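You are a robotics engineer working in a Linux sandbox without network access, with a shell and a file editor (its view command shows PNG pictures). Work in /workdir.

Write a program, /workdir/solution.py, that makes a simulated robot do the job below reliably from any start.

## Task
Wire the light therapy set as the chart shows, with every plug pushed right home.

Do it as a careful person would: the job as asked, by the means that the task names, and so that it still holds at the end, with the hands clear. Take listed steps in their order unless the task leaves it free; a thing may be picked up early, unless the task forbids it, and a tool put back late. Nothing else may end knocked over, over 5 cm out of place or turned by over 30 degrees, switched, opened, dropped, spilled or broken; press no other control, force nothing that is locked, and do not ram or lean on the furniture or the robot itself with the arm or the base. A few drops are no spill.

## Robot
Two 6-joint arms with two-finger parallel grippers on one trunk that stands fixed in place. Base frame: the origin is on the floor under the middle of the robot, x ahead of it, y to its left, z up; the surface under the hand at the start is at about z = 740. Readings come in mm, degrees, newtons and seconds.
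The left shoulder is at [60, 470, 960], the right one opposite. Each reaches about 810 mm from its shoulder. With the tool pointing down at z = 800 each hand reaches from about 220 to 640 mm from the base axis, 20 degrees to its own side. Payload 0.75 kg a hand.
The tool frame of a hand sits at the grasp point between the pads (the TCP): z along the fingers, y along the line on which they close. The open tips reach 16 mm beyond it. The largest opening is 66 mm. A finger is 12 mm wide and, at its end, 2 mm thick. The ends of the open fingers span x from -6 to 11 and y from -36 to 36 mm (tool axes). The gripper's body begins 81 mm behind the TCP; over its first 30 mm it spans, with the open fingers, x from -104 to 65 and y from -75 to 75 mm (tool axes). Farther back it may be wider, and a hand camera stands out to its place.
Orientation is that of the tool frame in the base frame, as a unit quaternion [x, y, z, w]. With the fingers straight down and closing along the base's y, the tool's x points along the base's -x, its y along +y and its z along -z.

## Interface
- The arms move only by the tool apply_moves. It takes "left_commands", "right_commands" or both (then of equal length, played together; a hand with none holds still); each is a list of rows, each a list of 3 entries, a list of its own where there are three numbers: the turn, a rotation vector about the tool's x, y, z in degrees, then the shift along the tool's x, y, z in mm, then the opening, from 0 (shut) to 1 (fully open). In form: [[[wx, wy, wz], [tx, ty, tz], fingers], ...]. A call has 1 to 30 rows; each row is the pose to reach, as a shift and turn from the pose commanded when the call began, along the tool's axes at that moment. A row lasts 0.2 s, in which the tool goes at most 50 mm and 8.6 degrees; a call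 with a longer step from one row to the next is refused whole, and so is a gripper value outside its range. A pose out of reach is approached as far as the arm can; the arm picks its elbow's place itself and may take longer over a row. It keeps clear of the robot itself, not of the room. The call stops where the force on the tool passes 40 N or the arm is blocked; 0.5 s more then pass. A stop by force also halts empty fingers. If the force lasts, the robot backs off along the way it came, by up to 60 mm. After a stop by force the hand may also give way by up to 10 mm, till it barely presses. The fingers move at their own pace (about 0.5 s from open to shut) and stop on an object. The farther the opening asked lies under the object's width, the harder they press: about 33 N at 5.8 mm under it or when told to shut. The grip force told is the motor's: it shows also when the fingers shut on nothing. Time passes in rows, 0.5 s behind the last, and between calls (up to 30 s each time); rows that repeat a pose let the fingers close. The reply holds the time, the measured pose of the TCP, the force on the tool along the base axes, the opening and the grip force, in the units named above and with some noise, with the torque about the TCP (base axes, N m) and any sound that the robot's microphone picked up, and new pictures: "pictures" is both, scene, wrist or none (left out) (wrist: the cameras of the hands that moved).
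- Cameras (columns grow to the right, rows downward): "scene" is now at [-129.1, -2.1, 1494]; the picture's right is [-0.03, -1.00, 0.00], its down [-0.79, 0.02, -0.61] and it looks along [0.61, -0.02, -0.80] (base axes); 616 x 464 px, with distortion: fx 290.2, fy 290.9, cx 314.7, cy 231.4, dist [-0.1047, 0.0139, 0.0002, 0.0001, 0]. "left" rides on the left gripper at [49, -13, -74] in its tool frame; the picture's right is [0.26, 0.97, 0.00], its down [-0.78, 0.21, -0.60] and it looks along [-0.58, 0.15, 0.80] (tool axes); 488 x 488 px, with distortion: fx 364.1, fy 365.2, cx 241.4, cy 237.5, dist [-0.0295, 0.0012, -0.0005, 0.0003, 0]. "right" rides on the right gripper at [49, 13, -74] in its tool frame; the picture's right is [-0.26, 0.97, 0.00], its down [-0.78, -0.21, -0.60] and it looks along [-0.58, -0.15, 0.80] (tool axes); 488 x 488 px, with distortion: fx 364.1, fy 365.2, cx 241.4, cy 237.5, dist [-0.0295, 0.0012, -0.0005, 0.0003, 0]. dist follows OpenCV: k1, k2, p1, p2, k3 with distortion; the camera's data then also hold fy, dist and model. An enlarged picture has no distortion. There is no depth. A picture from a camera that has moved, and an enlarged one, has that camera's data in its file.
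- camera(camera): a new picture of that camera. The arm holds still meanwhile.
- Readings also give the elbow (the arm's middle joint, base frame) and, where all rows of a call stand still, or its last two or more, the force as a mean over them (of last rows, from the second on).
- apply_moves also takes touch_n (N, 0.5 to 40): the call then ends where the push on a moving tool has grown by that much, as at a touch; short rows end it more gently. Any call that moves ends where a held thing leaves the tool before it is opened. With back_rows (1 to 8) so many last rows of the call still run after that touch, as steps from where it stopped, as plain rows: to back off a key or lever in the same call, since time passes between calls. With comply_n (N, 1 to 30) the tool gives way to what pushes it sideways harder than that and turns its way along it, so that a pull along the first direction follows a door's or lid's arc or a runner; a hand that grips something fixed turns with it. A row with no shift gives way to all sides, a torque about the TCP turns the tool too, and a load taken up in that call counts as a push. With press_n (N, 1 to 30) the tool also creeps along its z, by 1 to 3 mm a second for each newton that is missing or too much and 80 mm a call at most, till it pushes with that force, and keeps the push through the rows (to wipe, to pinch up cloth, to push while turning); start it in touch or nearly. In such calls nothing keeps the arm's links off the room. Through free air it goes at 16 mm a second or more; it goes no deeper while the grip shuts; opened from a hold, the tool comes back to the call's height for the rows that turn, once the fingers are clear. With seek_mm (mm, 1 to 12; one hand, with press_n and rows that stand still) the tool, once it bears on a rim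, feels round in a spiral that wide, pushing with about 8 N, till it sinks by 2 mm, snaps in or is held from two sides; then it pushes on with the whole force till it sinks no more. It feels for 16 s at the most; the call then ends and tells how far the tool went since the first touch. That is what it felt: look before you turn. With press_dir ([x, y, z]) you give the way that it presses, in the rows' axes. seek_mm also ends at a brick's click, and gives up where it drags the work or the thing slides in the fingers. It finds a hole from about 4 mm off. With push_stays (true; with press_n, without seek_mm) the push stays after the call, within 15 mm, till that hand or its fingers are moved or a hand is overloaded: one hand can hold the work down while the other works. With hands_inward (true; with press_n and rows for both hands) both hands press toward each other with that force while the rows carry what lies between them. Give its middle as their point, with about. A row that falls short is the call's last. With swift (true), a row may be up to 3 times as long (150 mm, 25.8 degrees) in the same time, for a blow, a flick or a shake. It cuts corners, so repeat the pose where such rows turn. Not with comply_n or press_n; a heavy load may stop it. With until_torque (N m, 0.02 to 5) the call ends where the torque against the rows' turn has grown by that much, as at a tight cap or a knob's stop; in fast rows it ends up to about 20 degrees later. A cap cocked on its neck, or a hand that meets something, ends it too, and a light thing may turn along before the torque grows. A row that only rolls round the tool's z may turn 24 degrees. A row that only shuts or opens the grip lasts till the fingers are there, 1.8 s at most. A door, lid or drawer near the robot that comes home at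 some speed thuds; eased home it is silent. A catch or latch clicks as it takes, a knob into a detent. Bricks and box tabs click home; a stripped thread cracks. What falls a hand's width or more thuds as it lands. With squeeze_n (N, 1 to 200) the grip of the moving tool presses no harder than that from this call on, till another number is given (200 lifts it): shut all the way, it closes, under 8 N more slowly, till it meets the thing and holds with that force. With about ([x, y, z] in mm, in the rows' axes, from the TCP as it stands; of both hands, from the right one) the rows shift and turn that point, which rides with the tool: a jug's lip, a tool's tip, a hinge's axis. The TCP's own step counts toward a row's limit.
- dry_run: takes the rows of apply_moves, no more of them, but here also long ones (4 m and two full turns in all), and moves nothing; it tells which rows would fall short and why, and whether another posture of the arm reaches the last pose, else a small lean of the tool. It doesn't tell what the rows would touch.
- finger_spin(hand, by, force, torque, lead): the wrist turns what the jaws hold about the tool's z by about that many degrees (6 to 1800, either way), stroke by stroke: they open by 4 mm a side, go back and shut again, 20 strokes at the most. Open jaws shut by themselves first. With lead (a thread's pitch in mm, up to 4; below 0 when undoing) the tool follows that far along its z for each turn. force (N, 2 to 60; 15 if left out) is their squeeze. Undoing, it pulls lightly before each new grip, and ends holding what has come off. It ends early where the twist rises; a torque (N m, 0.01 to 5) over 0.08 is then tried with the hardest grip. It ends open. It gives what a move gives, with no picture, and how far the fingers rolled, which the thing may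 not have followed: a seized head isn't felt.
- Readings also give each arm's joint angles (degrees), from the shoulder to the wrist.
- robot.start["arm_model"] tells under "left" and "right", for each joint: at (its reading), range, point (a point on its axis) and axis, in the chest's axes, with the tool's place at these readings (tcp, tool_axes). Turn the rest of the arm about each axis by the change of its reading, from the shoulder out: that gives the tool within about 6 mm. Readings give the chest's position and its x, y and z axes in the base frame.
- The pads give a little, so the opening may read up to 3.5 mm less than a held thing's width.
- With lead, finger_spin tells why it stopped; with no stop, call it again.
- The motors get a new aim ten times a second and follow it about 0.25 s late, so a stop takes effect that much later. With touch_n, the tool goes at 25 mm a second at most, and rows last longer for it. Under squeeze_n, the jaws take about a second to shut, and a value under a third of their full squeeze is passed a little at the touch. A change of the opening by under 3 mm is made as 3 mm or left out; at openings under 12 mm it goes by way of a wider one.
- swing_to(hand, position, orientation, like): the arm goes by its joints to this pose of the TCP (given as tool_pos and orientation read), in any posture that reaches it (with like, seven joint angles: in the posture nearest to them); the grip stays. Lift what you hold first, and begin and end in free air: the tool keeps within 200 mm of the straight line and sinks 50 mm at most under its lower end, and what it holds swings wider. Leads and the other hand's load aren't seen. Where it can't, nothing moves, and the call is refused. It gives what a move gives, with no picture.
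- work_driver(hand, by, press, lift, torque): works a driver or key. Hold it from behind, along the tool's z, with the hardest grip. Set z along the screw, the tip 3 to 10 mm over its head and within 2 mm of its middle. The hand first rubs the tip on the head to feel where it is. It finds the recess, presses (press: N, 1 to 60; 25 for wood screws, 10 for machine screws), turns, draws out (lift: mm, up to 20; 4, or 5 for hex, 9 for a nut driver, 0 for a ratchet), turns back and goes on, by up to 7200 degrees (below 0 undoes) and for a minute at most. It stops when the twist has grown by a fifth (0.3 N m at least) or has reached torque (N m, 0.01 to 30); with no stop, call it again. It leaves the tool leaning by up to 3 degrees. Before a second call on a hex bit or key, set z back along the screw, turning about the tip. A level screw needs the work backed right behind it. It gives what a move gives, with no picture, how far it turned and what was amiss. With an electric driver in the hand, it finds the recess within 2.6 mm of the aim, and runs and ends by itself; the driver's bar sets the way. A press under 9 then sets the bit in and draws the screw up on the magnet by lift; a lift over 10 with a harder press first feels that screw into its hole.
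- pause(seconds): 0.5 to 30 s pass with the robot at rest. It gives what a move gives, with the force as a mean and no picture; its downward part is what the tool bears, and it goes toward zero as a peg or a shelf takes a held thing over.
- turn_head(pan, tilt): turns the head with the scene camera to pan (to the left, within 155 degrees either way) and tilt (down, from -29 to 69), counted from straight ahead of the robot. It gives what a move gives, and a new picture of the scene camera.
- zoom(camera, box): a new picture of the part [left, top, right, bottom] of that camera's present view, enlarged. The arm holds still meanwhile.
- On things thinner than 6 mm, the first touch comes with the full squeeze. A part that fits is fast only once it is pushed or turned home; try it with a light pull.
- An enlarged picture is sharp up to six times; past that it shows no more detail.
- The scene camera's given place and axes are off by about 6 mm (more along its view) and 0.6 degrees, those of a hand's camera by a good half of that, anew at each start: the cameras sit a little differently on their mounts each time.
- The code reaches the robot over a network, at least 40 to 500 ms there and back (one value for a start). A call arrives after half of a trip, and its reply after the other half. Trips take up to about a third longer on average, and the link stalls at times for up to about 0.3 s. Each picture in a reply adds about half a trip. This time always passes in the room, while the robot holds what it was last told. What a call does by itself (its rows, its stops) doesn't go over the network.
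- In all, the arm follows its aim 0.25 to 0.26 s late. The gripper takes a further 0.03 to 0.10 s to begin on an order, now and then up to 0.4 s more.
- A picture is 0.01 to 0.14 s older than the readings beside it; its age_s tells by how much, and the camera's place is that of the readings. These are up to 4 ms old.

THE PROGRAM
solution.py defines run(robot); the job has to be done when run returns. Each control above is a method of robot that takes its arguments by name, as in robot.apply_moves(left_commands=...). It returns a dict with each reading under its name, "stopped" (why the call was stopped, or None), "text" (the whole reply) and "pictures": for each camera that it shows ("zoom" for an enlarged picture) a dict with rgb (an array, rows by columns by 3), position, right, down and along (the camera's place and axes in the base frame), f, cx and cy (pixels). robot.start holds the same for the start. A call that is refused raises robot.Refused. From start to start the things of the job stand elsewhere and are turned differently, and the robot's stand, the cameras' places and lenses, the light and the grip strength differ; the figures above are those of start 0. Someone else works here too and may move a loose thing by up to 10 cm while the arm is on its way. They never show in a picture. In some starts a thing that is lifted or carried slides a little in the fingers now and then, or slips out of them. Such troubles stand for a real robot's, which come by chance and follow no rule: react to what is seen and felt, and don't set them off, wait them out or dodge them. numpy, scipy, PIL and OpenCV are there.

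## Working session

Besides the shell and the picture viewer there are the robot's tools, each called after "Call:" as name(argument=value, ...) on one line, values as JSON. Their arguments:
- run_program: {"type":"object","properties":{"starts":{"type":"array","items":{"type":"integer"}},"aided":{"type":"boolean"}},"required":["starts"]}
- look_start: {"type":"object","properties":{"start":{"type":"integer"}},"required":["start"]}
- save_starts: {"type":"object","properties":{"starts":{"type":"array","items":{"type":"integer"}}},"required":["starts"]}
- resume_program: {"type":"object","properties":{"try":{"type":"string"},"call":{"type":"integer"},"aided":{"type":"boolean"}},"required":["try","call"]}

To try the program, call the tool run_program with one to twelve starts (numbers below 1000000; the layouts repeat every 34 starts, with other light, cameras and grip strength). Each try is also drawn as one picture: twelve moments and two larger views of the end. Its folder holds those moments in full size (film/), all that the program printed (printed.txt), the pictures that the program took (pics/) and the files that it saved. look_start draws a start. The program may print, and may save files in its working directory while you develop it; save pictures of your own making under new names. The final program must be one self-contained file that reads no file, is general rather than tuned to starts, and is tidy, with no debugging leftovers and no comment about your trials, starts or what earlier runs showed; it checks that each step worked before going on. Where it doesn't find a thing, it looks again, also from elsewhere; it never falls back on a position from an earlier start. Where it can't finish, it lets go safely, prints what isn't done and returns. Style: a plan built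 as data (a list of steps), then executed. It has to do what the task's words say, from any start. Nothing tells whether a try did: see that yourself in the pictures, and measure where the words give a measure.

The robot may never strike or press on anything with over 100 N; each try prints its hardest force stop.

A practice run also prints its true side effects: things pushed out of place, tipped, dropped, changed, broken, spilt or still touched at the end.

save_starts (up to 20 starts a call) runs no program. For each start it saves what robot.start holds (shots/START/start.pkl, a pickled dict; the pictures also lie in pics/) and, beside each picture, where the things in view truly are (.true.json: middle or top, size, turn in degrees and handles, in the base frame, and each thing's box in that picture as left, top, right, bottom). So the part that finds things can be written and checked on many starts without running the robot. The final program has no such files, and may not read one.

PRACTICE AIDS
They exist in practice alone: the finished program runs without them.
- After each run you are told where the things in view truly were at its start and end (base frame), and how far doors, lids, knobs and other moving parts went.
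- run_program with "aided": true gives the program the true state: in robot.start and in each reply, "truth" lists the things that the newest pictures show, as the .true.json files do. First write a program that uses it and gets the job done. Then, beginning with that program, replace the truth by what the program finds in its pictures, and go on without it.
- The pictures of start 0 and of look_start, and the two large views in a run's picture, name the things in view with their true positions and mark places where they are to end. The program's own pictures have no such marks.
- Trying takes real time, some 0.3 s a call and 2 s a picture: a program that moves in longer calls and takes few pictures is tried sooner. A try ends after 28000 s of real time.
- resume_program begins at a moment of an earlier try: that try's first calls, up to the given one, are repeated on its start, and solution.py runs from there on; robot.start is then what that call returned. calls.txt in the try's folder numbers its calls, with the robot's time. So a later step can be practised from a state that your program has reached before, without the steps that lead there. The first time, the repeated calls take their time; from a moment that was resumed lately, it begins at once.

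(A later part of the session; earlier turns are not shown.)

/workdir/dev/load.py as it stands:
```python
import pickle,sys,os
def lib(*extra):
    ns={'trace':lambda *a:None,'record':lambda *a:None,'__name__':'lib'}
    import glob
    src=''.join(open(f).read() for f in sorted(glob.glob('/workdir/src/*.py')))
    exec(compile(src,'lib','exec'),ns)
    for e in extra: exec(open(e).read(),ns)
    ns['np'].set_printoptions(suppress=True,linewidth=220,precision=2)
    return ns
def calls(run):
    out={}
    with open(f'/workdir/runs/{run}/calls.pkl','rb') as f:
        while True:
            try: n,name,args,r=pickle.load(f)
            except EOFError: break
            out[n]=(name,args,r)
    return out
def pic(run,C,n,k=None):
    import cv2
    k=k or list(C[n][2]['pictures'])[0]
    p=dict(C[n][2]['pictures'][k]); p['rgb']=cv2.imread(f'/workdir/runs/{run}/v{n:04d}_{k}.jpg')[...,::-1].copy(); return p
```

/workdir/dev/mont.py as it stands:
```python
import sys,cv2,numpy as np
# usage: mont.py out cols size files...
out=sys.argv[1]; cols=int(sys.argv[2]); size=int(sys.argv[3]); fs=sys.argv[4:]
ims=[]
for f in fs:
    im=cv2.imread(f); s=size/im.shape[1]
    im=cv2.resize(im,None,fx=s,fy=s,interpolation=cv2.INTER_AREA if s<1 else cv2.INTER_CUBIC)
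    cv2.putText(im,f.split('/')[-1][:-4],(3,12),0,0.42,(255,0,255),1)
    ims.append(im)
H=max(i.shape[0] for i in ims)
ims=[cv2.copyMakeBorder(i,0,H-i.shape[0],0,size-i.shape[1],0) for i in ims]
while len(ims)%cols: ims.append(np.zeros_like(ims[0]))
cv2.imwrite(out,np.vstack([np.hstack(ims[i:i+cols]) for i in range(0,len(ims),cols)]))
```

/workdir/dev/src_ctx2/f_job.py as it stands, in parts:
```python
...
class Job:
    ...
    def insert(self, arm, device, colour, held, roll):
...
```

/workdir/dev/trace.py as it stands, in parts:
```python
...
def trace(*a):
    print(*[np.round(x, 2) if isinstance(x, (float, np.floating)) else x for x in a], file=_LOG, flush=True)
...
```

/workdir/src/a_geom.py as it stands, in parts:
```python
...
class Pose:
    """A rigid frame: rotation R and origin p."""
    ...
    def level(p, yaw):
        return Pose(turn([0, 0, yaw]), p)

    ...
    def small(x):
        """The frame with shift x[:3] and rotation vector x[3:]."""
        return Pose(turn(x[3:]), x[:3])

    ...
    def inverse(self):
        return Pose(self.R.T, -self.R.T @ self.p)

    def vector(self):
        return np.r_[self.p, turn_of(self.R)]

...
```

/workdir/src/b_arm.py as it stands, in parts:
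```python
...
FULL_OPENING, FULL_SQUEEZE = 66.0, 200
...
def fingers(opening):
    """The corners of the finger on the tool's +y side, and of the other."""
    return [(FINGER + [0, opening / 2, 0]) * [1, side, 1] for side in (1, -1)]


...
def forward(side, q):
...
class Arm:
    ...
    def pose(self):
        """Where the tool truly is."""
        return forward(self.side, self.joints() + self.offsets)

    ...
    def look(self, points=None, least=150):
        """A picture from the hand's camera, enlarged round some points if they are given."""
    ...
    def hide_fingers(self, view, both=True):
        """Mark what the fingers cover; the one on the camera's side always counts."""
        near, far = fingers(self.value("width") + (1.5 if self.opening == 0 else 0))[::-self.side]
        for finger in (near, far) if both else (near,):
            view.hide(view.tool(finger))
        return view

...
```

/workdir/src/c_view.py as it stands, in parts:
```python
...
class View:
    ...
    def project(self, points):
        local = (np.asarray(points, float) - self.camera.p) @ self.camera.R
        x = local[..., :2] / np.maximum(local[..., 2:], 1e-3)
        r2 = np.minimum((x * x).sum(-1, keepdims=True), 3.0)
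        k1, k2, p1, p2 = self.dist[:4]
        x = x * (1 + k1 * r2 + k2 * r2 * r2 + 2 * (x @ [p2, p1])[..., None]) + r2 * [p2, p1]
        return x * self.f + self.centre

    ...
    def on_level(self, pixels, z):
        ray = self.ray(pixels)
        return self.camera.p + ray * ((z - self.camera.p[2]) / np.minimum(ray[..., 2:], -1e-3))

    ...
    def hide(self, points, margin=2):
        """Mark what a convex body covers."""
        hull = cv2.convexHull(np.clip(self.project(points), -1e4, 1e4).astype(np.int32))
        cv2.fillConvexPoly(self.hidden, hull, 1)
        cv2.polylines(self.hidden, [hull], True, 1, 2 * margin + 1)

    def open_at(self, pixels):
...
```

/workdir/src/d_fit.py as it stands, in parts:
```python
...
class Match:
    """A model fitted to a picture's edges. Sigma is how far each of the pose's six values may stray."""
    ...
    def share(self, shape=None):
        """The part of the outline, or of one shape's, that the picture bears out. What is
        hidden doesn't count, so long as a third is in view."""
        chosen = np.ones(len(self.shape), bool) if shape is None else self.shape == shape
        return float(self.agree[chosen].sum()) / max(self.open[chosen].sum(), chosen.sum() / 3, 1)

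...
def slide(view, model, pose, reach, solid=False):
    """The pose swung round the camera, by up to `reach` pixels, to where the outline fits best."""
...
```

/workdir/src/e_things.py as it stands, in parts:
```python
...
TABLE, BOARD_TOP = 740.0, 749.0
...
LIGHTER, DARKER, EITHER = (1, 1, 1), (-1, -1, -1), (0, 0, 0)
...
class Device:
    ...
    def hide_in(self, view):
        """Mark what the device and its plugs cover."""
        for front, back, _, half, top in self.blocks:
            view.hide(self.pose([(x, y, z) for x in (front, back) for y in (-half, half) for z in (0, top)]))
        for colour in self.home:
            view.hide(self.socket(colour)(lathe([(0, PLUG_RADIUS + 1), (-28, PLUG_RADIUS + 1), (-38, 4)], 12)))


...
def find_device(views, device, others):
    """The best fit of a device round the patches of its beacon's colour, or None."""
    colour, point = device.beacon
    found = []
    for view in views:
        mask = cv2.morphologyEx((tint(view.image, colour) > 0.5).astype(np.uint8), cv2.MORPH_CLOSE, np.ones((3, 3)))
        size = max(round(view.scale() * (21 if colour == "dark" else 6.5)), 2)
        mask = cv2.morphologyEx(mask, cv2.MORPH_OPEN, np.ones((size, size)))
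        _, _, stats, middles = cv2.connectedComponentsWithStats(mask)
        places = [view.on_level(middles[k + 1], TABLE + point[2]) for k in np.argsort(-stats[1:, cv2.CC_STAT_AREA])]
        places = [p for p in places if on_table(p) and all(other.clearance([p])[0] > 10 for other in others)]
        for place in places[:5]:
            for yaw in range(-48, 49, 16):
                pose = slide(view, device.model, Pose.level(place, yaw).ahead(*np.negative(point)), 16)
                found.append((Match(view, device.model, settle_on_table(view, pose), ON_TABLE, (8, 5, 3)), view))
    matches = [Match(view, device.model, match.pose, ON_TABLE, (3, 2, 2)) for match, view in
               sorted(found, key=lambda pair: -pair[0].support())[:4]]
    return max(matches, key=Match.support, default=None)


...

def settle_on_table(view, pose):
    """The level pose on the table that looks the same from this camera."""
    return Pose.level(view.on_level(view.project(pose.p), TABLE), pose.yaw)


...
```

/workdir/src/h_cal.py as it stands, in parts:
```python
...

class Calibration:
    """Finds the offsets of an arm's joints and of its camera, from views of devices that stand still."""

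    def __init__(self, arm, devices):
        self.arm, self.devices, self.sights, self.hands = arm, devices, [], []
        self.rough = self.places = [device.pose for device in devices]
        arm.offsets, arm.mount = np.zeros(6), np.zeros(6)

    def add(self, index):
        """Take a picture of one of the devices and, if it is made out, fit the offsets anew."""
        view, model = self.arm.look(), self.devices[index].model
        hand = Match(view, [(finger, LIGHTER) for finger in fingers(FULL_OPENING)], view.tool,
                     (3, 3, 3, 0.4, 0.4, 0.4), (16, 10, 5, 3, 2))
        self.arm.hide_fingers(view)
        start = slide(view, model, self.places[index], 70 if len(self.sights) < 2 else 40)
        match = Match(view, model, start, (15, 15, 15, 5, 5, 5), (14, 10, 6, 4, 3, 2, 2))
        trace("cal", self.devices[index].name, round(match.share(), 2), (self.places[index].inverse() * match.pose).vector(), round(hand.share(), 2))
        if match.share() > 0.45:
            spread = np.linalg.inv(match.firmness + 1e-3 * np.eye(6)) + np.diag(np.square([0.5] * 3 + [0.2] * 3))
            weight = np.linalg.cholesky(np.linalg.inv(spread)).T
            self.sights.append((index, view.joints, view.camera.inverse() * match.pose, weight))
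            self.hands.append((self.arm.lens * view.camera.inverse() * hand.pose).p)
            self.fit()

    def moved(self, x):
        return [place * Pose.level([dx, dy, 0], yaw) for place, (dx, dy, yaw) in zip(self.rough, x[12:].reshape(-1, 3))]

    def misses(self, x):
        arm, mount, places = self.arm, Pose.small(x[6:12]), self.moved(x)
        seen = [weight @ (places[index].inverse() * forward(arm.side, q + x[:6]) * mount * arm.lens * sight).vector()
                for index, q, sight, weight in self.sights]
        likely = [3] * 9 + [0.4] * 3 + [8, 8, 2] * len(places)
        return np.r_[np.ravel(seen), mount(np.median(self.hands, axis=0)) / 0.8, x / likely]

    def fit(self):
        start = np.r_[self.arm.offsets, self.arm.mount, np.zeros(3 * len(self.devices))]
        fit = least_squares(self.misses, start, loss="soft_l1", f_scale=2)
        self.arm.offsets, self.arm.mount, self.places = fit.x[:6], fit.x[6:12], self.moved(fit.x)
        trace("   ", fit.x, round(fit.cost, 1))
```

View /workdir/dev/m.png

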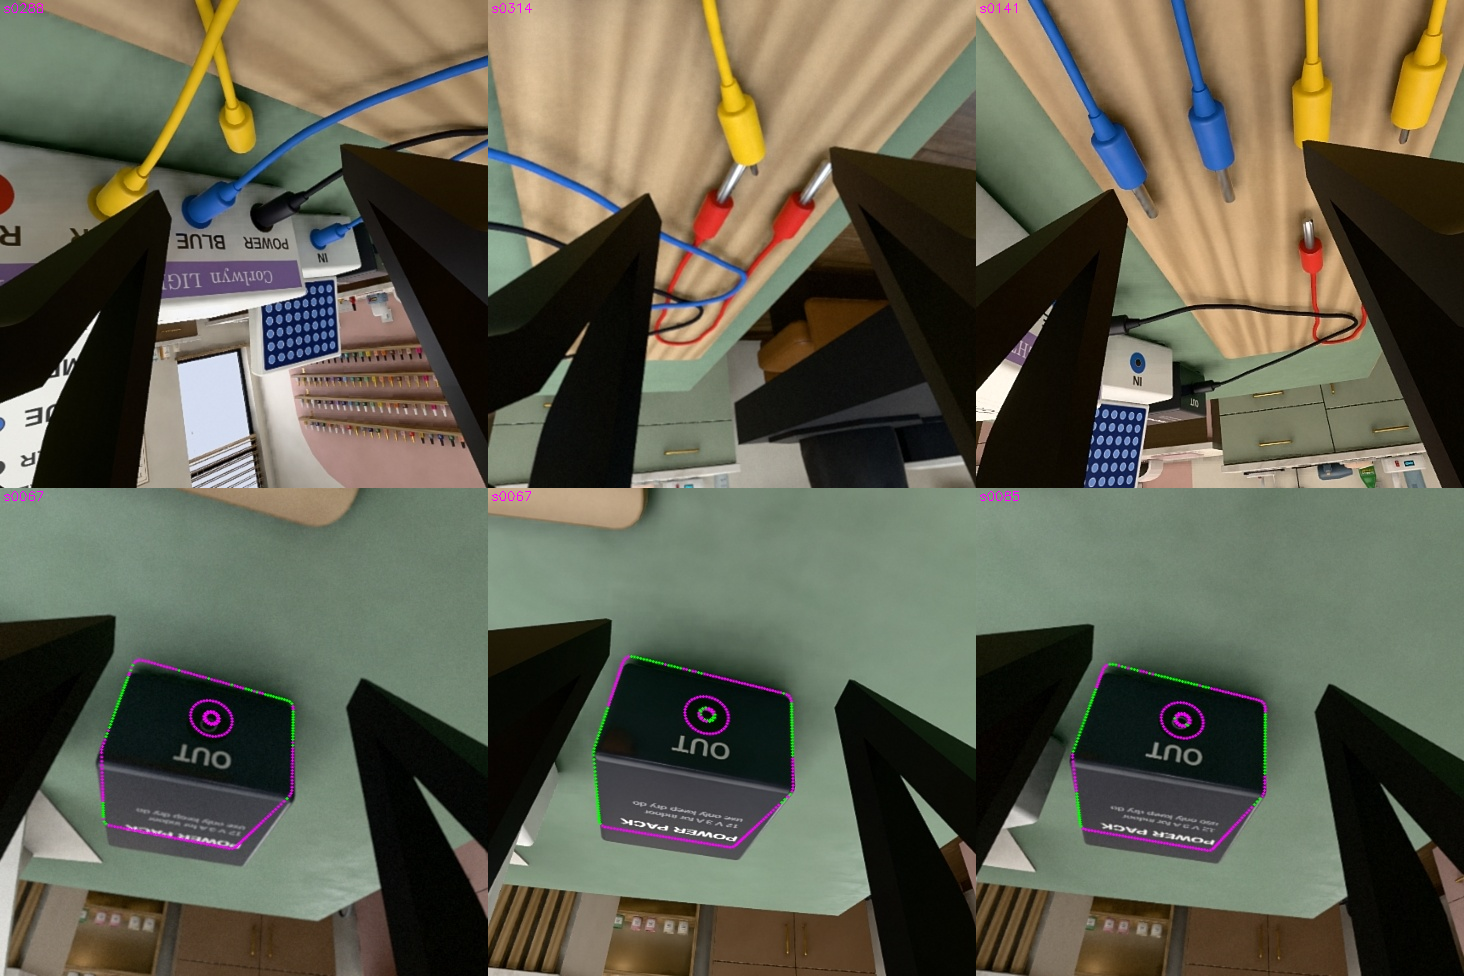

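```bash
cd /workdir && for p in "3 491" "33 526" "8 385" "8 430" "23 616" "28 486" "13 95"; do set -- $p; echo "== $p"; awk -v n=$2 '/^STEP/{on=($(NF-1)==n)} on' runs/018_start$1/trace.txt | grep -v -E "leads|survey|candidate" | cut -c1-190 | head -40; done
```

```text
== 3 491
STEP confirm ('blue panel', 'blue') 491 865.0
inspect blue panel 0.31 [-6.78 15.52 -1.73  2.26 -0.05  1.92] [528.07 174.22 738.27]
  [s0494]
inspect blue panel 0.28 [-7.73 15.93 -1.59  3.29  1.45  2.63] [527.05 174.18 738.41]
  [s0500]
SETBACK the blue panel is not where it was
== 33 526
STEP confirm ('controller', 'black') 526 999.3
inspect controller 0.21 [-6.72 -0.45 -0.46  0.24  2.61  0.87] [493.46  21.72 739.05]
  [s0528]
inspect controller 0.31 [ 15.25 -20.81  19.02  -3.65  -5.24   0.01] [532.71  15.44 759.02]
  [s0534]
SETBACK the controller is not where it was
== 8 385
STEP connect ('controller', 'red', 'near') 385 679.3
way 0.83 right 20 -8 [383.   -19.67 756.5 ] 8.63 least 0.83
inspect controller 0.59 [ 8.59  1.56  4.69  0.55 -3.49  1.42] [502.83 -90.07 744.69]
hover [0.98, 0.54, 0.98, 0.97] [0.94, 0.51, 0.93, 0.93] [393.95 -18.23 756.39] [11.04 -0.21 -0.11 -0.   -0.5  -0.49]
close 0.93 [393.06 -18.01 757.96] [-0.84  0.34  1.58  0.    0.44 -0.12]
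  [s0395]
down -8.85 [ 0.19  0.38 -0.  ] [-5.9, -9.2, 4.2]
shut 13.6 [ 2.49 -0.   -0.2 ]
sight plug 0.92 0.36 [ 4.09  0.02  0.32 -0.    0.52 -0.51]
sight socket [0.8, 0.86, 0.88] [ 1.52  0.47 -1.9 ]
  [s0403]
sight plug 0.91 0.37 [ 0.14  0.   -0.04  0.   -0.33  0.12]
sight socket [0.89, 0.68, 0.76] [ 1.01 -0.21 -0.42]
  [s0406]
#407 at -13 tip [-12.78  -2.66  -1.43] tilt [-0.3  -0.25] F [-7. -2.  3.] [('red plug', [473, -182, 767]), ('light cont', [568, -85, 782])]
#408 at -8 tip [-8.67 -1.87 -1.34] tilt [-0.07 -0.13] F [-8. -4.  3.] [('red plug', [477, -180, 767]), ('light cont', [568, -85, 782])]
#409 at -4 tip [-3.85 -2.86 -0.7 ] tilt [-0.11 -0.24] F [-8. -4.  3.] [('red plug', [482, -181, 768]), ('light cont', [568, -85, 782])]
#410 poke tip [ 2.33 -2.24 -0.81] tilt [-0.14 -0.21] F [-8. -5.  3.] [('red plug', [488, -179, 768]), ('light cont', [568, -85, 782])]
#411 F=2.0 16 -16 tip [ 4.43 -3.17  0.01] tilt [-0.18  0.01] F [ 8.  7. -6.] [('red plug', [490, -179, 769]), ('light cont', [568, -85, 782])]
watch 0.21 [ 2.74 -0.61 -1.19  0.05  0.    0.24]
  [s0412]
#413 F=4.0 16 -16 tip [8.42 0.39 1.06] tilt [0.43 0.46] F [ 9.  9. -9.] [('red plug', [493, -177, 769]), ('light cont', [568, -85, 782])]
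#414 F=4.0 16 -16 tip [12.49  0.09  1.53] tilt [0.5  0.56] F [10.  9. -8.] [('red plug', [497, -177, 770]), ('light cont', [568, -85, 782])]
#415 F=3.5 16 -16 tip [15.35  0.45  1.01] tilt [0.48 0.36] F [ 7.  8. -7.] [('red plug', [500, -176, 770]), ('light cont', [568, -85, 782])]
#416 F=3.5 16 -16 tip [18.28  0.37  0.33] tilt [0.32 0.14] F [ 9.  9. -8.] [('red plug', [503, -175, 770]), ('light cont', [568, -85, 782])]
#417 F=3.5 16 -16 tip [20.75  0.16  0.02] tilt [0.68 0.14] F [10.  7. -7.] [('red plug', [505, -175, 770]), ('light cont', [568, -85, 782])]
#418 F=3.5 16 -16 tip [22.57  0.29 -0.39] tilt [0.42 0.14] F [ 7.  8. -7.] [('red plug', [507, -174, 770]), ('light cont', [568, -85, 782])]
#419 F=3.5 16 -16 tip [23.5  -0.01 -0.33] tilt [0.27 0.04] F [ 6.  8. -6.] [('red plug', [508, -174, 770]), ('light cont', [568, -85, 782])]
#420 F=4.0 16 -16 tip [25.14 -0.03 -0.23] tilt [0.36 0.16] F [ 7.  8. -6.] [('red plug', [509, -174, 770]), ('light cont', [568, -85, 782])]
#421 F=4.0 16 -16 tip [26.27  0.21 -0.48] tilt [0.37 0.27] F [ 8.  9. -7.] [('red plug', [511, -174, 770]), ('light cont', [568, -85, 782])]
#422 F=4.0 16 -16 tip [28.04  0.47 -0.15] tilt [0.42 0.28] F [ 8.  7. -7.] [('red plug', [512, -173, 770]), ('light cont', [568, -85, 782])]
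#423 F=4.0 16 -16 tip [29.72 -0.02 -0.29] tilt [0.4  0.16] F [ 7.  8. -6.] [('red plug', [514, -173, 770]), ('light cont', [568, -85, 782])]
#424 F=4.0 16 -16 tip [31.31  0.08 -0.29] tilt [0.27 0.3 ] F [ 6.  8. -6.] [('red plug', [515, -173, 770]), ('light cont', [568, -85, 782])]
  #425 apply_moves None ['heard: snap']
#425 F=4.0 16 -16 tip [33.24 -0.11 -0.48] tilt [ 0.2  -0.05] F [ 7.  7. -6.] [('red plug', [517, -173, 770]), ('light cont', [568, -85, 782])]
inspect controller 0.32 [ 1.72  3.98  6.76  0.55 -0.56  0.55] [505.95 -85.56 750.31]
  [s0430]
SETBACK the controller is not where it was
== 8 430
STEP connect ('controller', 'red', 'near') 430 770.4
inspect controller 0.39 [10.89  5.61 11.06  0.88 -3.48  1.31] [504.45 -85.67 751.06]
  gap 0.52 1.0 [ 0.79 -2.31  0.34 -0.    0.65  2.57]
  [s0436]
close 0.32 [ 517.69 -164.21  777.88] [-0.89 -0.94 -2.11  0.04 -1.75  2.48]
  [s0439]
SETBACK the red plug has moved
== 23 616
STEP connect ('controller', 'red', 'near') 616 947.2
way 0.75 right 20 0 [384.82 -24.24 756.5 ] 33.08 least 0.75
inspect controller 0.86 [-3.97 -6.16 -0.54 -0.23 -0.09 -0.9 ] [ 533.48 -106.58  739.46]
hover [0.82, 0.82, 0.45, 0.82] [0.8, 0.8, 0.43, 0.8] [383.54 -27.77 754.71] [-2.99 -2.26 -1.79  0.   -0.9   0.46]
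close 0.13 [381.88 -21.53 755.23] [ 2.07  6.12  0.49 -0.   -0.01 -1.  ]
  [s0626]
SETBACK the red plug has moved
== 28 486
STEP connect ('controller', 'red', 'near') 486 875.1
way 2.95 right 35 8 [381.28 102.38 756.5 ] 21.57 least 1.1
inspect controller 0.94 [ 0.01  0.41  0.1   0.01 -0.1  -0.23] [518.43  -3.86 740.1 ]
hover [0.92, 0.8, 0.86, 0.92] [0.76, 0.73, 0.71, 0.76] [377.53 104.97 754.59] [-2.53  3.79 -1.91  0.01 -0.33  2.55]
close 0.04 [379.88 106.69 756.7 ] [ 2.86  0.61  2.09 -0.01  0.55  1.12]
  [s0496]
SETBACK the red plug has moved
== 13 95
STEP connect ('controller', 'black', 'far') 95 166.3
way 8.15 left 45 -16 [392.4   76.08 756.5 ] -71.51 least 3.33
inspect controller 0.9 [-0.57  1.48  0.12  0.05 -0.07 -0.98] [ 530.54 -115.98  740.12]
hover [0.98, 0.83, 0.41, 0.99] [0.91, 0.83, 0.41, 0.92] [396.3   74.91 755.86] [ 2.35  3.33 -0.64 -0.01 -0.39 -1.78]
close 0.91 [396.08  76.03 757.05] [-1.13  0.11  1.2  -0.    0.59  0.15]
  [s0105]
down -8.36 [ 1.16 -0.02  0.7 ] [-3.8, 4.4, 3.9]
shut 13.5 [ 1.35 -0.   -0.15]
sight plug 0.39 0.01 [ 2.06 -1.48  3.52 -0.01 -2.41  0.36]
sight socket [0.0, 0.0, 0.0] [0. 0. 0.]
  [s0114]
SETBACK the controller's socket is not where it was
```

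```bash
cd /workdir && python3 dev/mont.py dev/m.png 4 440 runs/018_start3/s0494.jpg runs/018_start33/s0528.jpg runs/018_start33/s0534.jpg runs/018_start8/s0412.jpg runs/018_start8/s0430.jpg runs/018_start8/s0439.jpg runs/018_start23/s0626.jpg runs/018_start28/s0496.jpg runs/018_start13/s0114.jpg runs/018_start13/s0105.jpg runs/018_start8/s0436.jpg runs/018_start8/s0403.jpg
```

```text
(no output)
```

View /workdir/dev/m.png

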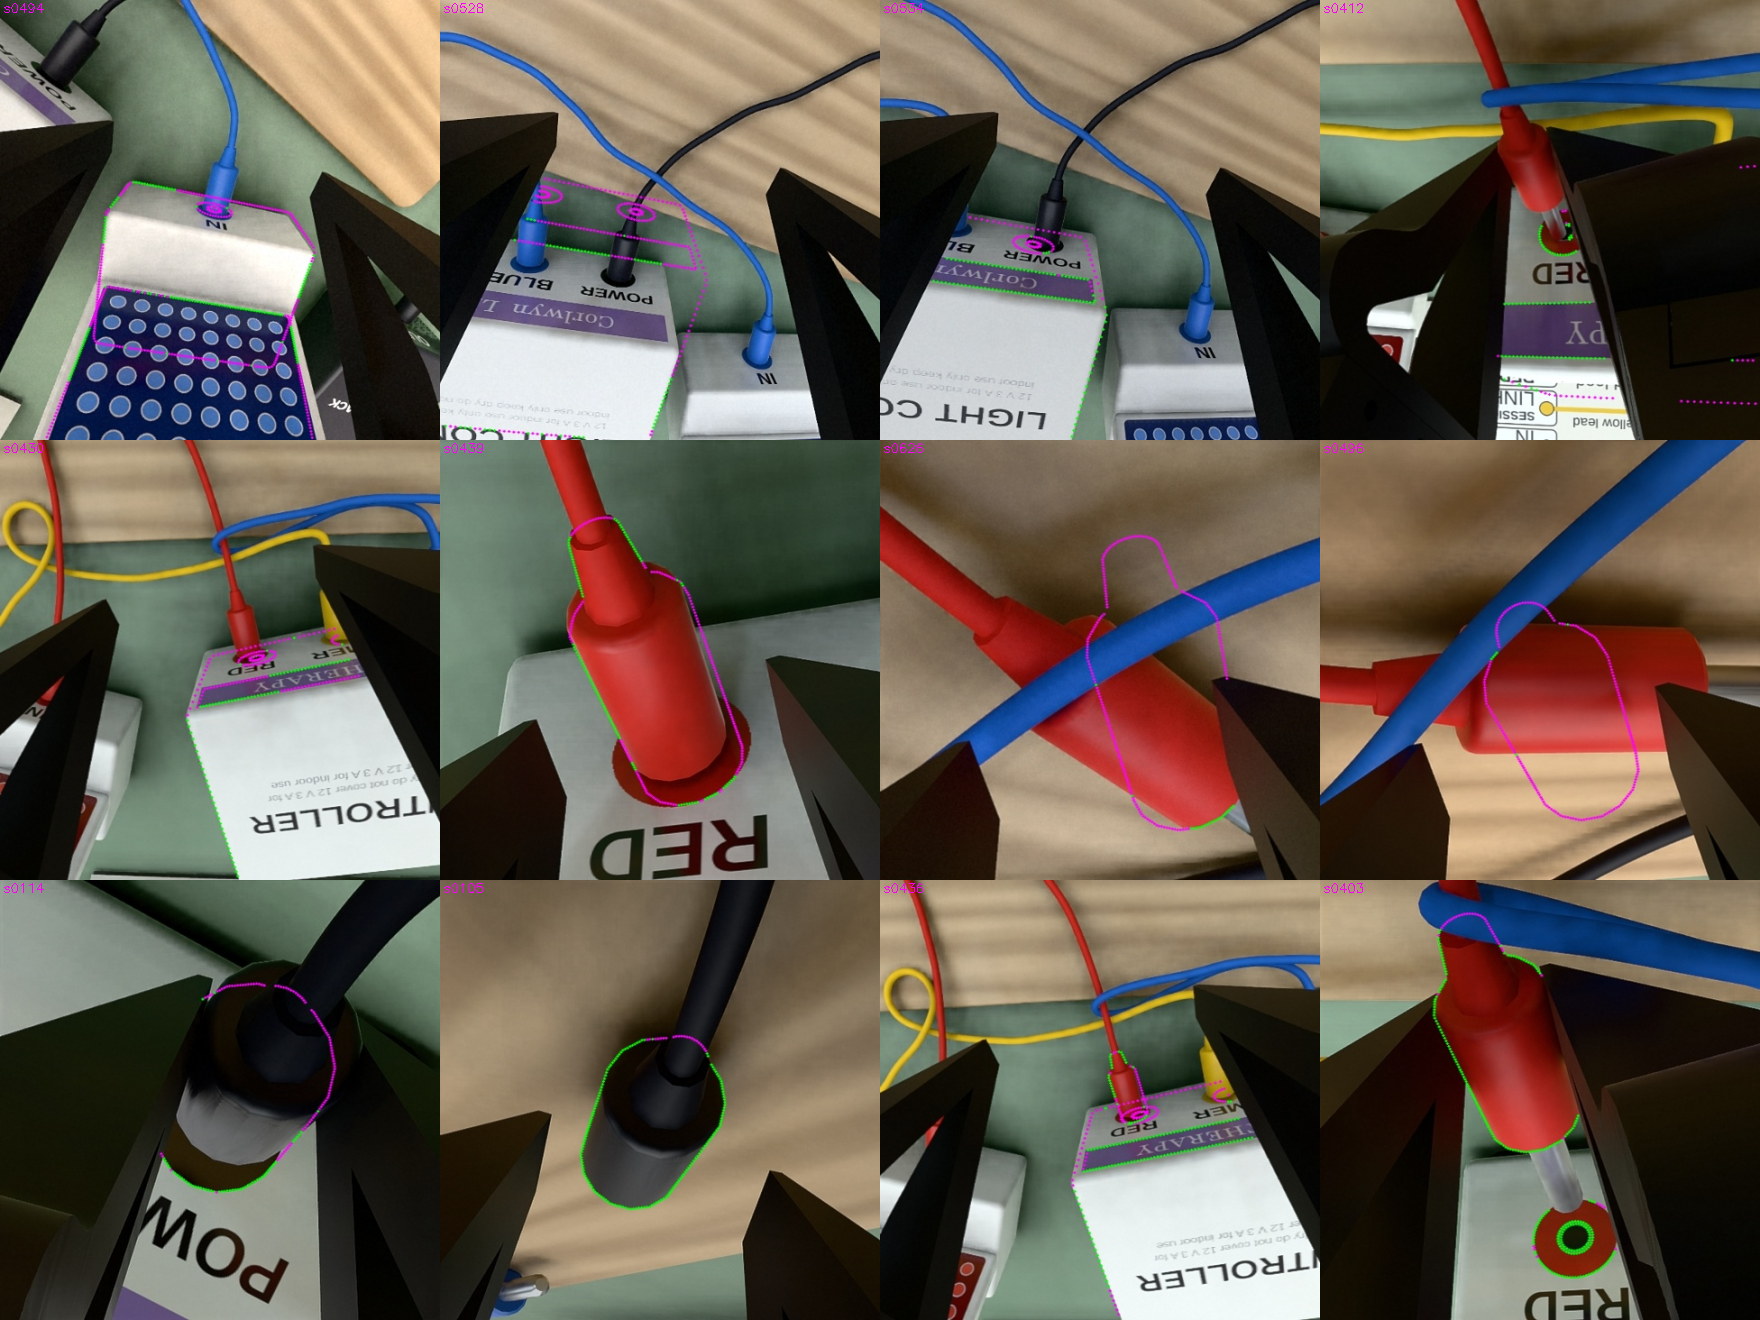

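```bash
cd /workdir && cat > dev/t40.py <<'E'
import sys; sys.path.insert(0,'dev')
from load import *
for run,a,b in (('018_start23',616,632),('018_start28',486,502)):
    C=calls(run)
    for n in range(a,b):
        r=C[n][2]
        print(run,n,C[n][0],r.get('clock'),[(t['centre'],t.get('turn')) for t in r.get('truth',[]) if t['name']=='red plug'], r.get('right_tool_pos'))
E
python3 dev/t40.py | cut -c1-220
python3 - <<'E'
import glob,re,collections
D=collections.defaultdict(list)
for d in sorted(glob.glob('/workdir/runs/01[68]*')):
    way=None;k=0
    for l in open(d+'/trace.txt'):
        if l.startswith('STEP'): col=re.findall(r"'(\w+)'",l); k=0
        if l.startswith('way'): way=l.split()
        if l.startswith('sight socket') and way:
            s=[float(x) for x in re.findall(r'[\d.]+',l.split(']')[0])]
            D[(int(way[3]))].append(f"{col[-2][:3] if len(col)>1 else ''}{k}:{max(s):.1f}"); k+=1
for p in sorted(D):
    if p>=30: print(p,' '.join(D[p]))
    else: print(p,len(D[p]),[x for x in D[p] if float(x.split(':')[1])<.7])
E
```

```text
018_start23 616 camera None [([537.0, -307.0, 770.0], None), ([374.0, -23.0, 757.0], None)] None
018_start23 617 apply_moves 950.0 [([537.0, -307.0, 770.0], None), ([374.0, -23.0, 757.0], None)] [248.3, -368.8, 1049.9]
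018_start23 618 zoom None [([537.0, -307.0, 770.0], None), ([374.0, -23.0, 757.0], None)] None
018_start23 619 zoom None [([537.0, -307.0, 770.0], None), ([374.0, -23.0, 757.0], None)] None
018_start23 620 zoom None [([537.0, -307.0, 770.0], None), ([374.0, -23.0, 757.0], None)] None
018_start23 621 apply_moves 954.7 [([537.0, -307.0, 770.0], None), ([374.0, -23.0, 757.0], None)] [432.9, -152.9, 821.3]
018_start23 622 camera None [([537.0, -307.0, 770.0], None), ([374.0, -23.0, 757.0], None)] None
018_start23 623 apply_moves 957.3 [([537.0, -307.0, 770.0], None), ([374.0, -23.0, 757.0], None)] [343.5, -43.1, 828.9]
018_start23 624 camera None [([537.0, -307.0, 770.0], None), ([374.0, -23.0, 757.0], None)] None
018_start23 625 apply_moves 959.2 [([537.0, -307.0, 770.0], None), ([371.0, -17.0, 757.0], None)] [357.6, -40.9, 786.0]
018_start23 626 zoom None [([537.0, -307.0, 770.0], None), ([371.0, -17.0, 757.0], None)] None
018_start23 627 apply_moves 960.6 [([537.0, -307.0, 770.0], None), ([371.0, -17.0, 757.0], None)] [357.1, -39.8, 838.2]
018_start23 628 apply_moves 963.4 [([537.0, -307.0, 770.0], None), ([371.0, -17.0, 757.0], None)] [247.7, -366.3, 1048.4]
018_start23 629 zoom None [([537.0, -307.0, 770.0], None), ([371.0, -17.0, 757.0], None)] None
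018_start23 630 zoom None [([537.0, -307.0, 770.0], None), ([371.0, -17.0, 757.0], None)] None
018_start23 631 zoom None [([537.0, -307.0, 770.0], None), ([371.0, -17.0, 757.0], None)] None
018_start28 486 camera None [([526.0, -210.0, 770.0], None), ([370.0, 101.0, 757.0], None)] None
018_start28 487 apply_moves 878.4 [([526.0, -210.0, 770.0], None), ([370.0, 101.0, 757.0], None)] [250.4, -380.9, 1049.3]
018_start28 488 zoom None [([526.0, -210.0, 770.0], None), ([370.0, 101.0, 757.0], None)] None
018_start28 489 zoom None [([526.0, -210.0, 770.0], None), ([370.0, 101.0, 757.0], None)] None
018_start28 490 zoom None [([526.0, -210.0, 770.0], None), ([370.0, 101.0, 757.0], None)] None
018_start28 491 apply_moves 883.9 [([526.0, -210.0, 770.0], None), ([370.0, 101.0, 757.0], None)] [420.6, -73.8, 822.1]
018_start28 492 camera None [([526.0, -210.0, 770.0], None), ([370.0, 101.0, 757.0], None)] None
018_start28 493 apply_moves 886.5 [([526.0, -210.0, 770.0], None), ([370.0, 101.0, 757.0], None)] [325.8, 78.1, 819.2]
018_start28 494 camera None [([526.0, -210.0, 770.0], None), ([370.0, 101.0, 757.0], None)] None
018_start28 495 apply_moves 888.5 [([526.0, -210.0, 770.0], None), ([357.0, 108.0, 757.0], None)] [348.9, 86.4, 780.4]
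018_start28 496 zoom None [([526.0, -210.0, 770.0], None), ([357.0, 108.0, 757.0], None)] None
018_start28 497 apply_moves 890.1 [([526.0, -210.0, 770.0], None), ([357.0, 108.0, 757.0], None)] [349.1, 88.0, 835.8]
018_start28 498 apply_moves 893.6 [([526.0, -210.0, 770.0], None), ([357.0, 108.0, 757.0], None)] [248.4, -383.8, 1053.2]
018_start28 499 zoom None [([526.0, -210.0, 770.0], None), ([357.0, 108.0, 757.0], None)] None
018_start28 500 zoom None [([526.0, -210.0, 770.0], None), ([357.0, 108.0, 757.0], None)] None
018_start28 501 zoom None [([526.0, -210.0, 770.0], None), ([357.0, 108.0, 757.0], None)] NoneTraceback (most recent call last):
  File "<stdin>", line 10, in <module>
ValueError: invalid literal for int() with base 10: '35,'
```

```bash
cd /workdir && python3 dev/mont.py dev/m.png 4 440 runs/018_start23/v0624_right.jpg runs/018_start23/v0626_zoom.jpg runs/018_start28/v0494_right.jpg runs/018_start28/v0496_zoom.jpg
python3 - <<'E'
import glob,re,collections
D=collections.defaultdict(list)
for d in sorted(glob.glob('/workdir/runs/018*')):
    way=None;k=0
    for l in open(d+'/trace.txt'):
        if l.startswith('STEP'): col=re.findall(r"'([\w ]+)'",l); k=0
        if l.startswith('way'): way=l.split()
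        if l.startswith('sight socket') and way:
            s=[float(x) for x in re.findall(r'[\d.]+',l.split(']')[0])]
            D[(int(way[3]))].append(f"{col[1][:3]}>{col[0][0]}{k}:{max(s):.1f}"); k+=1
for p in sorted(D):
    if p>=30: print(p,' '.join(D[p]))
    else: print(p,len(D[p]),[x for x in D[p] if float(x.split(':')[1])<.7])
E
grep -h "^watch" runs/018*/trace.txt | awk '{printf "%s ", $2}' | fold -w 200; echo; grep -h "^sight plug" runs/018*/trace.txt | awk '{print $3}' | sort -n | head -20 | tr '\n' ' '
```

```text
10 2 []
15 50 ['bla>p1:0.6', 'bla>p1:0.6']
20 24 []
25 34 []
30 red>r0:0.9 red>r1:0.9 red>r0:0.9 red>r1:0.9 red>r0:0.9 red>r1:0.9 red>r0:0.9 red>r1:0.9 blu>b0:0.8 blu>b1:0.8 blu>b0:0.9 blu>b1:0.9 blu>c0:0.9 blu>c1:0.9 red>r0:0.9 red>r1:0.9 blu>b0:0.8 blu>b1:0.8 yel>c0:0.9 yel>c1:0.9 red>r0:0.9 red>r1:0.9 blu>b0:0.9 blu>b1:0.9 red>r0:1.0 red>r1:0.9 red>c0:1.0 red>c1:1.0 blu>b0:0.9 blu>b1:0.9 red>r0:0.9 red>r1:0.9 blu>b0:0.9 blu>b1:0.9 red>r0:0.9 red>r1:0.8 bla>p0:0.8 bla>p1:0.7 blu>b0:0.9 blu>b1:0.9 red>r0:1.0 red>r1:0.9 red>c0:1.0 red>c1:1.0 blu>b0:0.8 blu>b1:0.8 blu>b0:0.8 blu>b1:0.8 blu>c0:0.8 blu>c1:0.8 red>r0:0.9 red>r1:0.9
35 blu>b0:0.9 blu>b1:0.9 bla>c0:0.9 bla>c1:0.9 blu>c0:0.9 blu>c1:0.8 red>c0:0.9 red>c1:0.9 blu>c0:0.9 blu>c1:0.9 red>c0:0.8 red>c1:0.8 red>r0:0.9 red>r1:0.9
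40 yel>t0:0.9 yel>t1:0.9 blu>c0:0.9 blu>c1:0.9 red>c0:0.9 red>c1:0.9
45 bla>c0:0.0 bla>c0:0.9 bla>c1:0.9 bla>c0:0.8 bla>c1:0.9
0.33 0.64 0.36 0.42 0.32 0.36 0.7 0.35 0.24 0.22 0.22 0.22 0.11 0.27 0.38 0.29 0.39 0.47 0.4 0.62 0.59 0.6 0.47 0.25 0.47 0.43 0.37 0.34 0.43 0.87 0.84 0.84 0.85 0.42 0.24 0.29 0.29 0.35 0.43 0.47 0.6
3 0.67 0.32 0.27 0.25 0.55 0.45 0.42 0.39 0.4 0.4 0.27 0.67 0.34 0.22 0.53 0.51 0.28 0.33 0.38 0.43 0.44 0.46 0.35 0.38 0.3 0.45 0.52 0.5 0.26 0.44 0.31 0.34 0.4 0.4 0.7 0.63 0.62 0.42 0.37 0.32 0.33 
0.36 0.34 0.43 0.47 0.48 0.5 0.53 0.56 0.57 0.44 0.45 0.46 0.46 0.47 0.38 0.39 0.65 0.33 0.25 0.18 0.24 0.27 0.28 0.32 0.26 0.32 0.33 0.37 0.22 0.22 0.17 0.59 0.61 0.57 0.37 0.19 0.16 0.16 0.14 0.13 0
.07 0.06 0.06 0.07 0.07 0.03 0.54 0.52 0.3 0.29 0.28 0.28 0.25 0.62 0.35 0.24 0.27 0.6 0.37 0.25 0.2 0.17 0.45 0.32 0.21 0.19 0.32 0.36 0.32 0.21 0.38 0.7 0.67 0.67 0.68 0.69 0.64 0.56 0.37 0.31 0.36 
0.38 0.39 0.39 0.39 0.42 0.45 0.46 0.47 0.47 0.49 0.49 0.49 0.5 0.51 0.51 0.52 0.52 0.53 0.53 0.54 
```

View /workdir/dev/m.png

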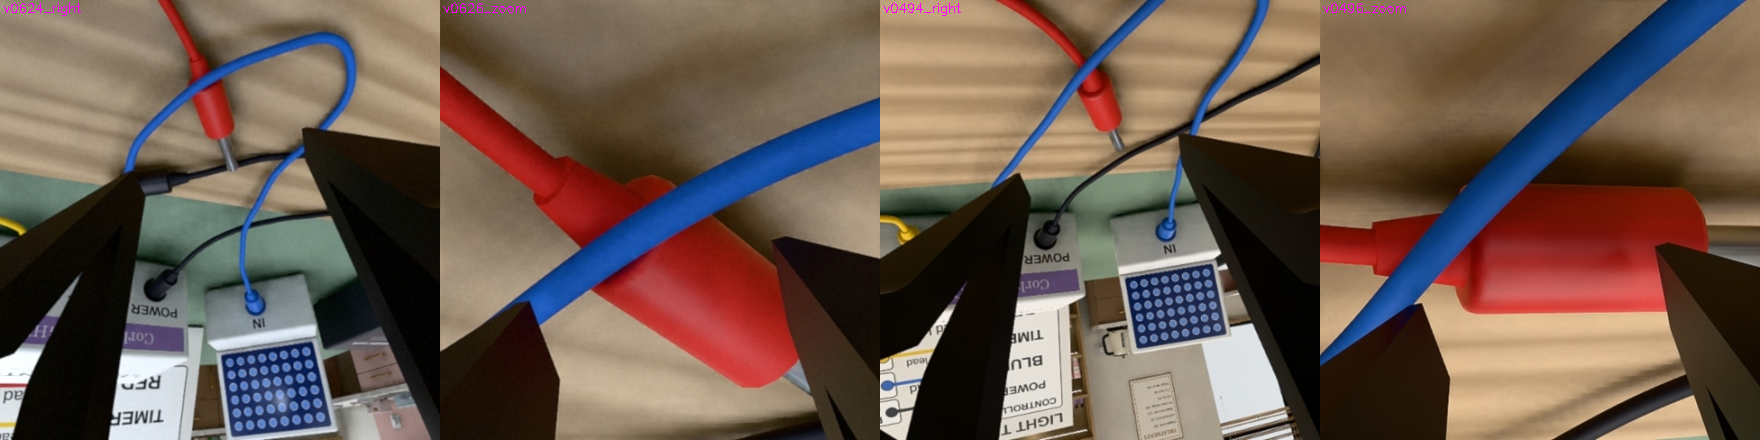

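```bash
cd /workdir && cp -r src dev/src_ctx4 && python3 - <<'E'
import re
def sub(f,a,b):
    s=open(f).read(); assert s.count(a)==1,(f,a,s.count(a)); open(f,'w').write(s.replace(a,b))
sub('src/c_view.py','''        """Mark what a convex body covers."""
        hull = cv2.convexHull(np.clip(self.project(points), -1e4, 1e4).astype(np.int32))
        cv2.fillConvexPoly(self.hidden, hull, 1)
        cv2.polylines(self.hidden, [hull], True, 1, 2 * margin + 1)
''','''        """Mark what a convex body covers, so far as its points lie before the camera."""
        points = points[self.camera.inverse()(points)[:, 2] > 12]
        if len(points):
            hull = cv2.convexHull(np.clip(self.project(points), -3e4, 3e4).astype(np.int32))
            cv2.fillConvexPoly(self.hidden, hull, 1)
            cv2.polylines(self.hidden, [hull], True, 1, 2 * margin + 1)
''')
sub('src/e_things.py','''            view.hide(self.pose([(x, y, z) for x in (front, back) for y in (-half, half) for z in (0, top)]))
''','''            view.hide(self.pose(np.mgrid[front:back:8j, -half:half:12j, 0:top:8j].reshape(3, -1).T))
''')
sub('src/e_things.py','''def settle_on_table(view, pose):
    """The level pose on the table that looks the same from this camera."""
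    return Pose.level(view.on_level(view.project(pose.p), TABLE), pose.yaw)
''','''def settle_on_table(camera, pose):
    """The level pose on the table that looks the same from this camera."""
    return Pose.level(camera.p + (pose.p - camera.p) * (TABLE - camera.p[2]) / (pose.p[2] - camera.p[2]), pose.yaw)
''')
s=open('src/e_things.py').read().replace('settle_on_table(view, ','settle_on_table(view.camera, '); open('src/e_things.py','w').write(s)
s=open('src/h_cal.py').read()
s=s[:s.index('class Calibration')]+'''class Calibration:
    """Finds the offsets of the arms' joints and of the three cameras, from views of devices that stand still."""

    def __init__(self, arms, head, devices):
        self.arms, self.head, self.devices = arms, head, devices
        self.sights, self.hands = {arm: [] for arm in arms}, {arm: [] for arm in arms}
        self.rough = self.places = [device.pose for device in devices]
        self.likely = np.array(([3] * 9 + [0.4] * 3) * 2 + [6, 6, 9, 0.6, 0.6, 0.6] + [2.5, 2.5, 1.5] * len(devices))
        self.adopt(np.zeros(len(self.likely)))

    def add(self, arm, index):
        """Take a picture of one of the devices and, if it is made out, fit the offsets anew."""
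        view, model = arm.look(), self.devices[index].model
        hand = Match(view, [(finger, LIGHTER) for finger in fingers(FULL_OPENING)], view.tool,
                     (3, 3, 3, 0.4, 0.4, 0.4), (16, 10, 5, 3, 2))
        arm.hide_fingers(view)
        start = slide(view, model, self.places[index], 70 if len(self.sights[arm]) < 2 else 40)
        match = Match(view, model, start, (15, 15, 15, 5, 5, 5), (14, 10, 6, 4, 3, 2, 2))
        trace("cal", self.devices[index].name, round(match.share(), 2), (self.places[index].inverse() * match.pose).vector(), round(hand.share(), 2))
        if match.share() > 0.45:
            spread = np.linalg.inv(match.firmness + 1e-3 * np.eye(6)) + np.diag(np.square([0.5] * 3 + [0.2] * 3))
            weight = np.linalg.cholesky(np.linalg.inv(spread)).T
            self.sights[arm].append((index, view.joints, view.camera.inverse() * match.pose, weight))
            self.hands[arm].append((arm.lens * view.camera.inverse() * hand.pose).p)
            self.adopt(least_squares(self.misses, self.values, loss="soft_l1", f_scale=2, ftol=1e-4).x)
            trace("   ", self.values, round(float(np.sum(self.misses(self.values) ** 2)), 1))

    def adopt(self, values):
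        self.values, self.head_mount = values, Pose.small(values[24:30])
        for arm, part in zip(self.arms, values[:24].reshape(2, 12)):
            arm.offsets, arm.mount = part[:6], part[6:]
        head = self.head * self.head_mount
        self.places = [settle_on_table(head, head * self.head.inverse() * place) * Pose.level([x, y, 0], yaw)
                       for place, (x, y, yaw) in zip(self.rough, values[30:].reshape(-1, 3))]

    def misses(self, values):
        self.adopt(values)
        misses = [values / self.likely]
        for arm in filter(self.sights.get, self.arms):
            mount = Pose.small(arm.mount)
            misses.append(mount(np.median(self.hands[arm], axis=0)) / 0.8)
            for index, q, sight, weight in self.sights[arm]:
                seen = forward(arm.side, q + arm.offsets) * mount * arm.lens * sight
                misses.append(weight @ (self.places[index].inverse() * seen).vector())
        return np.concatenate(misses)
'''
open('src/h_cal.py','w').write(s)
E
python3 - <<'E'
import sys; sys.path.insert(0,'/workdir/dev')
from load import *
C=calls('018_start23')
print([(n,C[n][0][:4]) for n in range(1,70)])
print([t for t in C[4][2]['truth']])
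E
ls runs/018_start23 | grep -v jpg; ls shots/23
```

```text
[(1, 'appl'), (2, 'swin'), (3, 'appl'), (4, 'swin'), (5, 'turn'), (6, 'zoom'), (7, 'zoom'), (8, 'zoom'), (9, 'zoom'), (10, 'zoom'), (11, 'zoom'), (12, 'appl'), (13, 'came'), (14, 'appl'), (15, 'came'), (16, 'appl'), (17, 'came'), (18, 'appl'), (19, 'came'), (20, 'appl'), (21, 'came'), (22, 'appl'), (23, 'came'), (24, 'appl'), (25, 'came'), (26, 'appl'), (27, 'came'), (28, 'appl'), (29, 'came'), (30, 'appl'), (31, 'came'), (32, 'appl'), (33, 'zoom'), (34, 'zoom'), (35, 'zoom'), (36, 'zoom'), (37, 'zoom'), (38, 'zoom'), (39, 'appl'), (40, 'came'), (41, 'appl'), (42, 'came'), (43, 'appl'), (44, 'came'), (45, 'appl'), (46, 'came'), (47, 'appl'), (48, 'came'), (49, 'appl'), (50, 'came'), (51, 'appl'), (52, 'came'), (53, 'appl'), (54, 'came'), (55, 'appl'), (56, 'came'), (57, 'appl'), (58, 'came'), (59, 'appl'), (60, 'zoom'), (61, 'zoom'), (62, 'zoom'), (63, 'zoom'), (64, 'zoom'), (65, 'zoom'), (66, 'appl'), (67, 'came'), (68, 'appl'), (69, 'came')]
[{'name': 'red lead', 'centre': [319.0, 98.0, 752.0], 'corners': [[309.0, 197.0, 751.0], [296.0, -14.0, 756.0], [338.0, -14.0, 756.0], [336.0, 194.0, 751.0]], 'top_z': 756.0}, {'name': 'red plug', 'centre': [295.0, -46.0, 756.0], 'size': [15.0, 15.0, 68.0], 'yaw': -56.0, 'tilt': 90, 'foot_top_z': [749.0, 764.0]}, {'name': 'red plug', 'centre': [337.0, -46.0, 756.0], 'size': [15.0, 15.0, 68.0], 'yaw': -7.0, 'tilt': 90, 'foot_top_z': [749.0, 764.0]}, {'name': 'yellow lead', 'centre': [313.0, -290.0, 752.0], 'corners': [[293.0, -178.0, 756.0], [296.0, -386.0, 751.0], [327.0, -387.0, 751.0], [335.0, -178.0, 756.0]], 'top_z': 756.0}, {'name': 'yellow plug', 'centre': [293.0, -154.0, 756.0], 'size': [15.0, 15.0, 52.0], 'yaw': -176.0, 'tilt': 90, 'foot_top_z': [749.0, 764.0]},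 {'name': 'yellow plug', 'centre': [336.0, -154.0, 756.0], 'size': [15.0, 15.0, 52.0], 'yaw': -167.0, 'tilt': 90, 'foot_top_z': [749.0, 764.0]}, {'name': 'black lead', 'centre': [403.0, 97.0, 752.0], 'corners': [[387.0, 195.0, 751.0], [380.0, -15.0, 756.0], [422.0, -16.0, 756.0], [421.0, 195.0, 751.0]], 'top_z': 756.0}, {'name': 'black plug', 'centre': [379.0, -37.0, 756.0], 'size': [15.0, 15.0, 48.0], 'yaw': -31.0, 'tilt': 90, 'foot_top_z': [749.0, 764.0]}, {'name': 'black plug', 'centre': [421.0, -37.0, 756.0], 'size': [15.0, 15.0, 48.0], 'yaw': -93.0, 'tilt': 90, 'foot_top_z': [749.0, 764.0]}, {'name': 'blue lead', 'centre': [396.0, -291.0, 752.0], 'corners': [[378.0, -179.0, 756.0], [376.0, -385.0, 751.0], [410.0, -387.0, 751.0], [419.0, -180.0, 756.0]], 'top_z': 756.0}, {'name': 'blue plug', 'centre': [378.0, -147.0, 756.0], 'size': [15.0, 15.0, 68.0], 'yaw': -6.0, 'tilt': 90, 'foot_top_z': [749.0, 764.0]}, {'name': 'blue plug', 'centre': [420.0, -148.0, 756.0], 'size': [15.0, 15.0, 68.0], 'yaw': -173.0, 'tilt': 90, 'foot_top_z': [749.0, 764.0]}, {'name': 'session timer', 'centre': [567.0, -447.0, 782.0], 'size': [90.0, 85.0, 85.0], 'yaw': -86.0, 'tilt': 0, 'foot_top_z': [740.0, 825.0]}, {'name': 'red light panel', 'centre': [584.0, -309.0, 813.0], 'size': [110.0, 85.0, 146.0], 'yaw': -96.0, 'tilt': 0, 'foot_top_z': [740.0, 886.0]}, {'name': 'lead board', 'centre': [358.0, -97.0, 744.0], 'size': [620.0, 170.0, 9.0], 'yaw': -91.0, 'tilt': 0, 'foot_top_z': [740.0, 749.0]}]
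calls.pkl
calls.txt
film
film.png
pics
printed.txt
solution.py
states.pkl
trace.txt
pics
start.pkl
```

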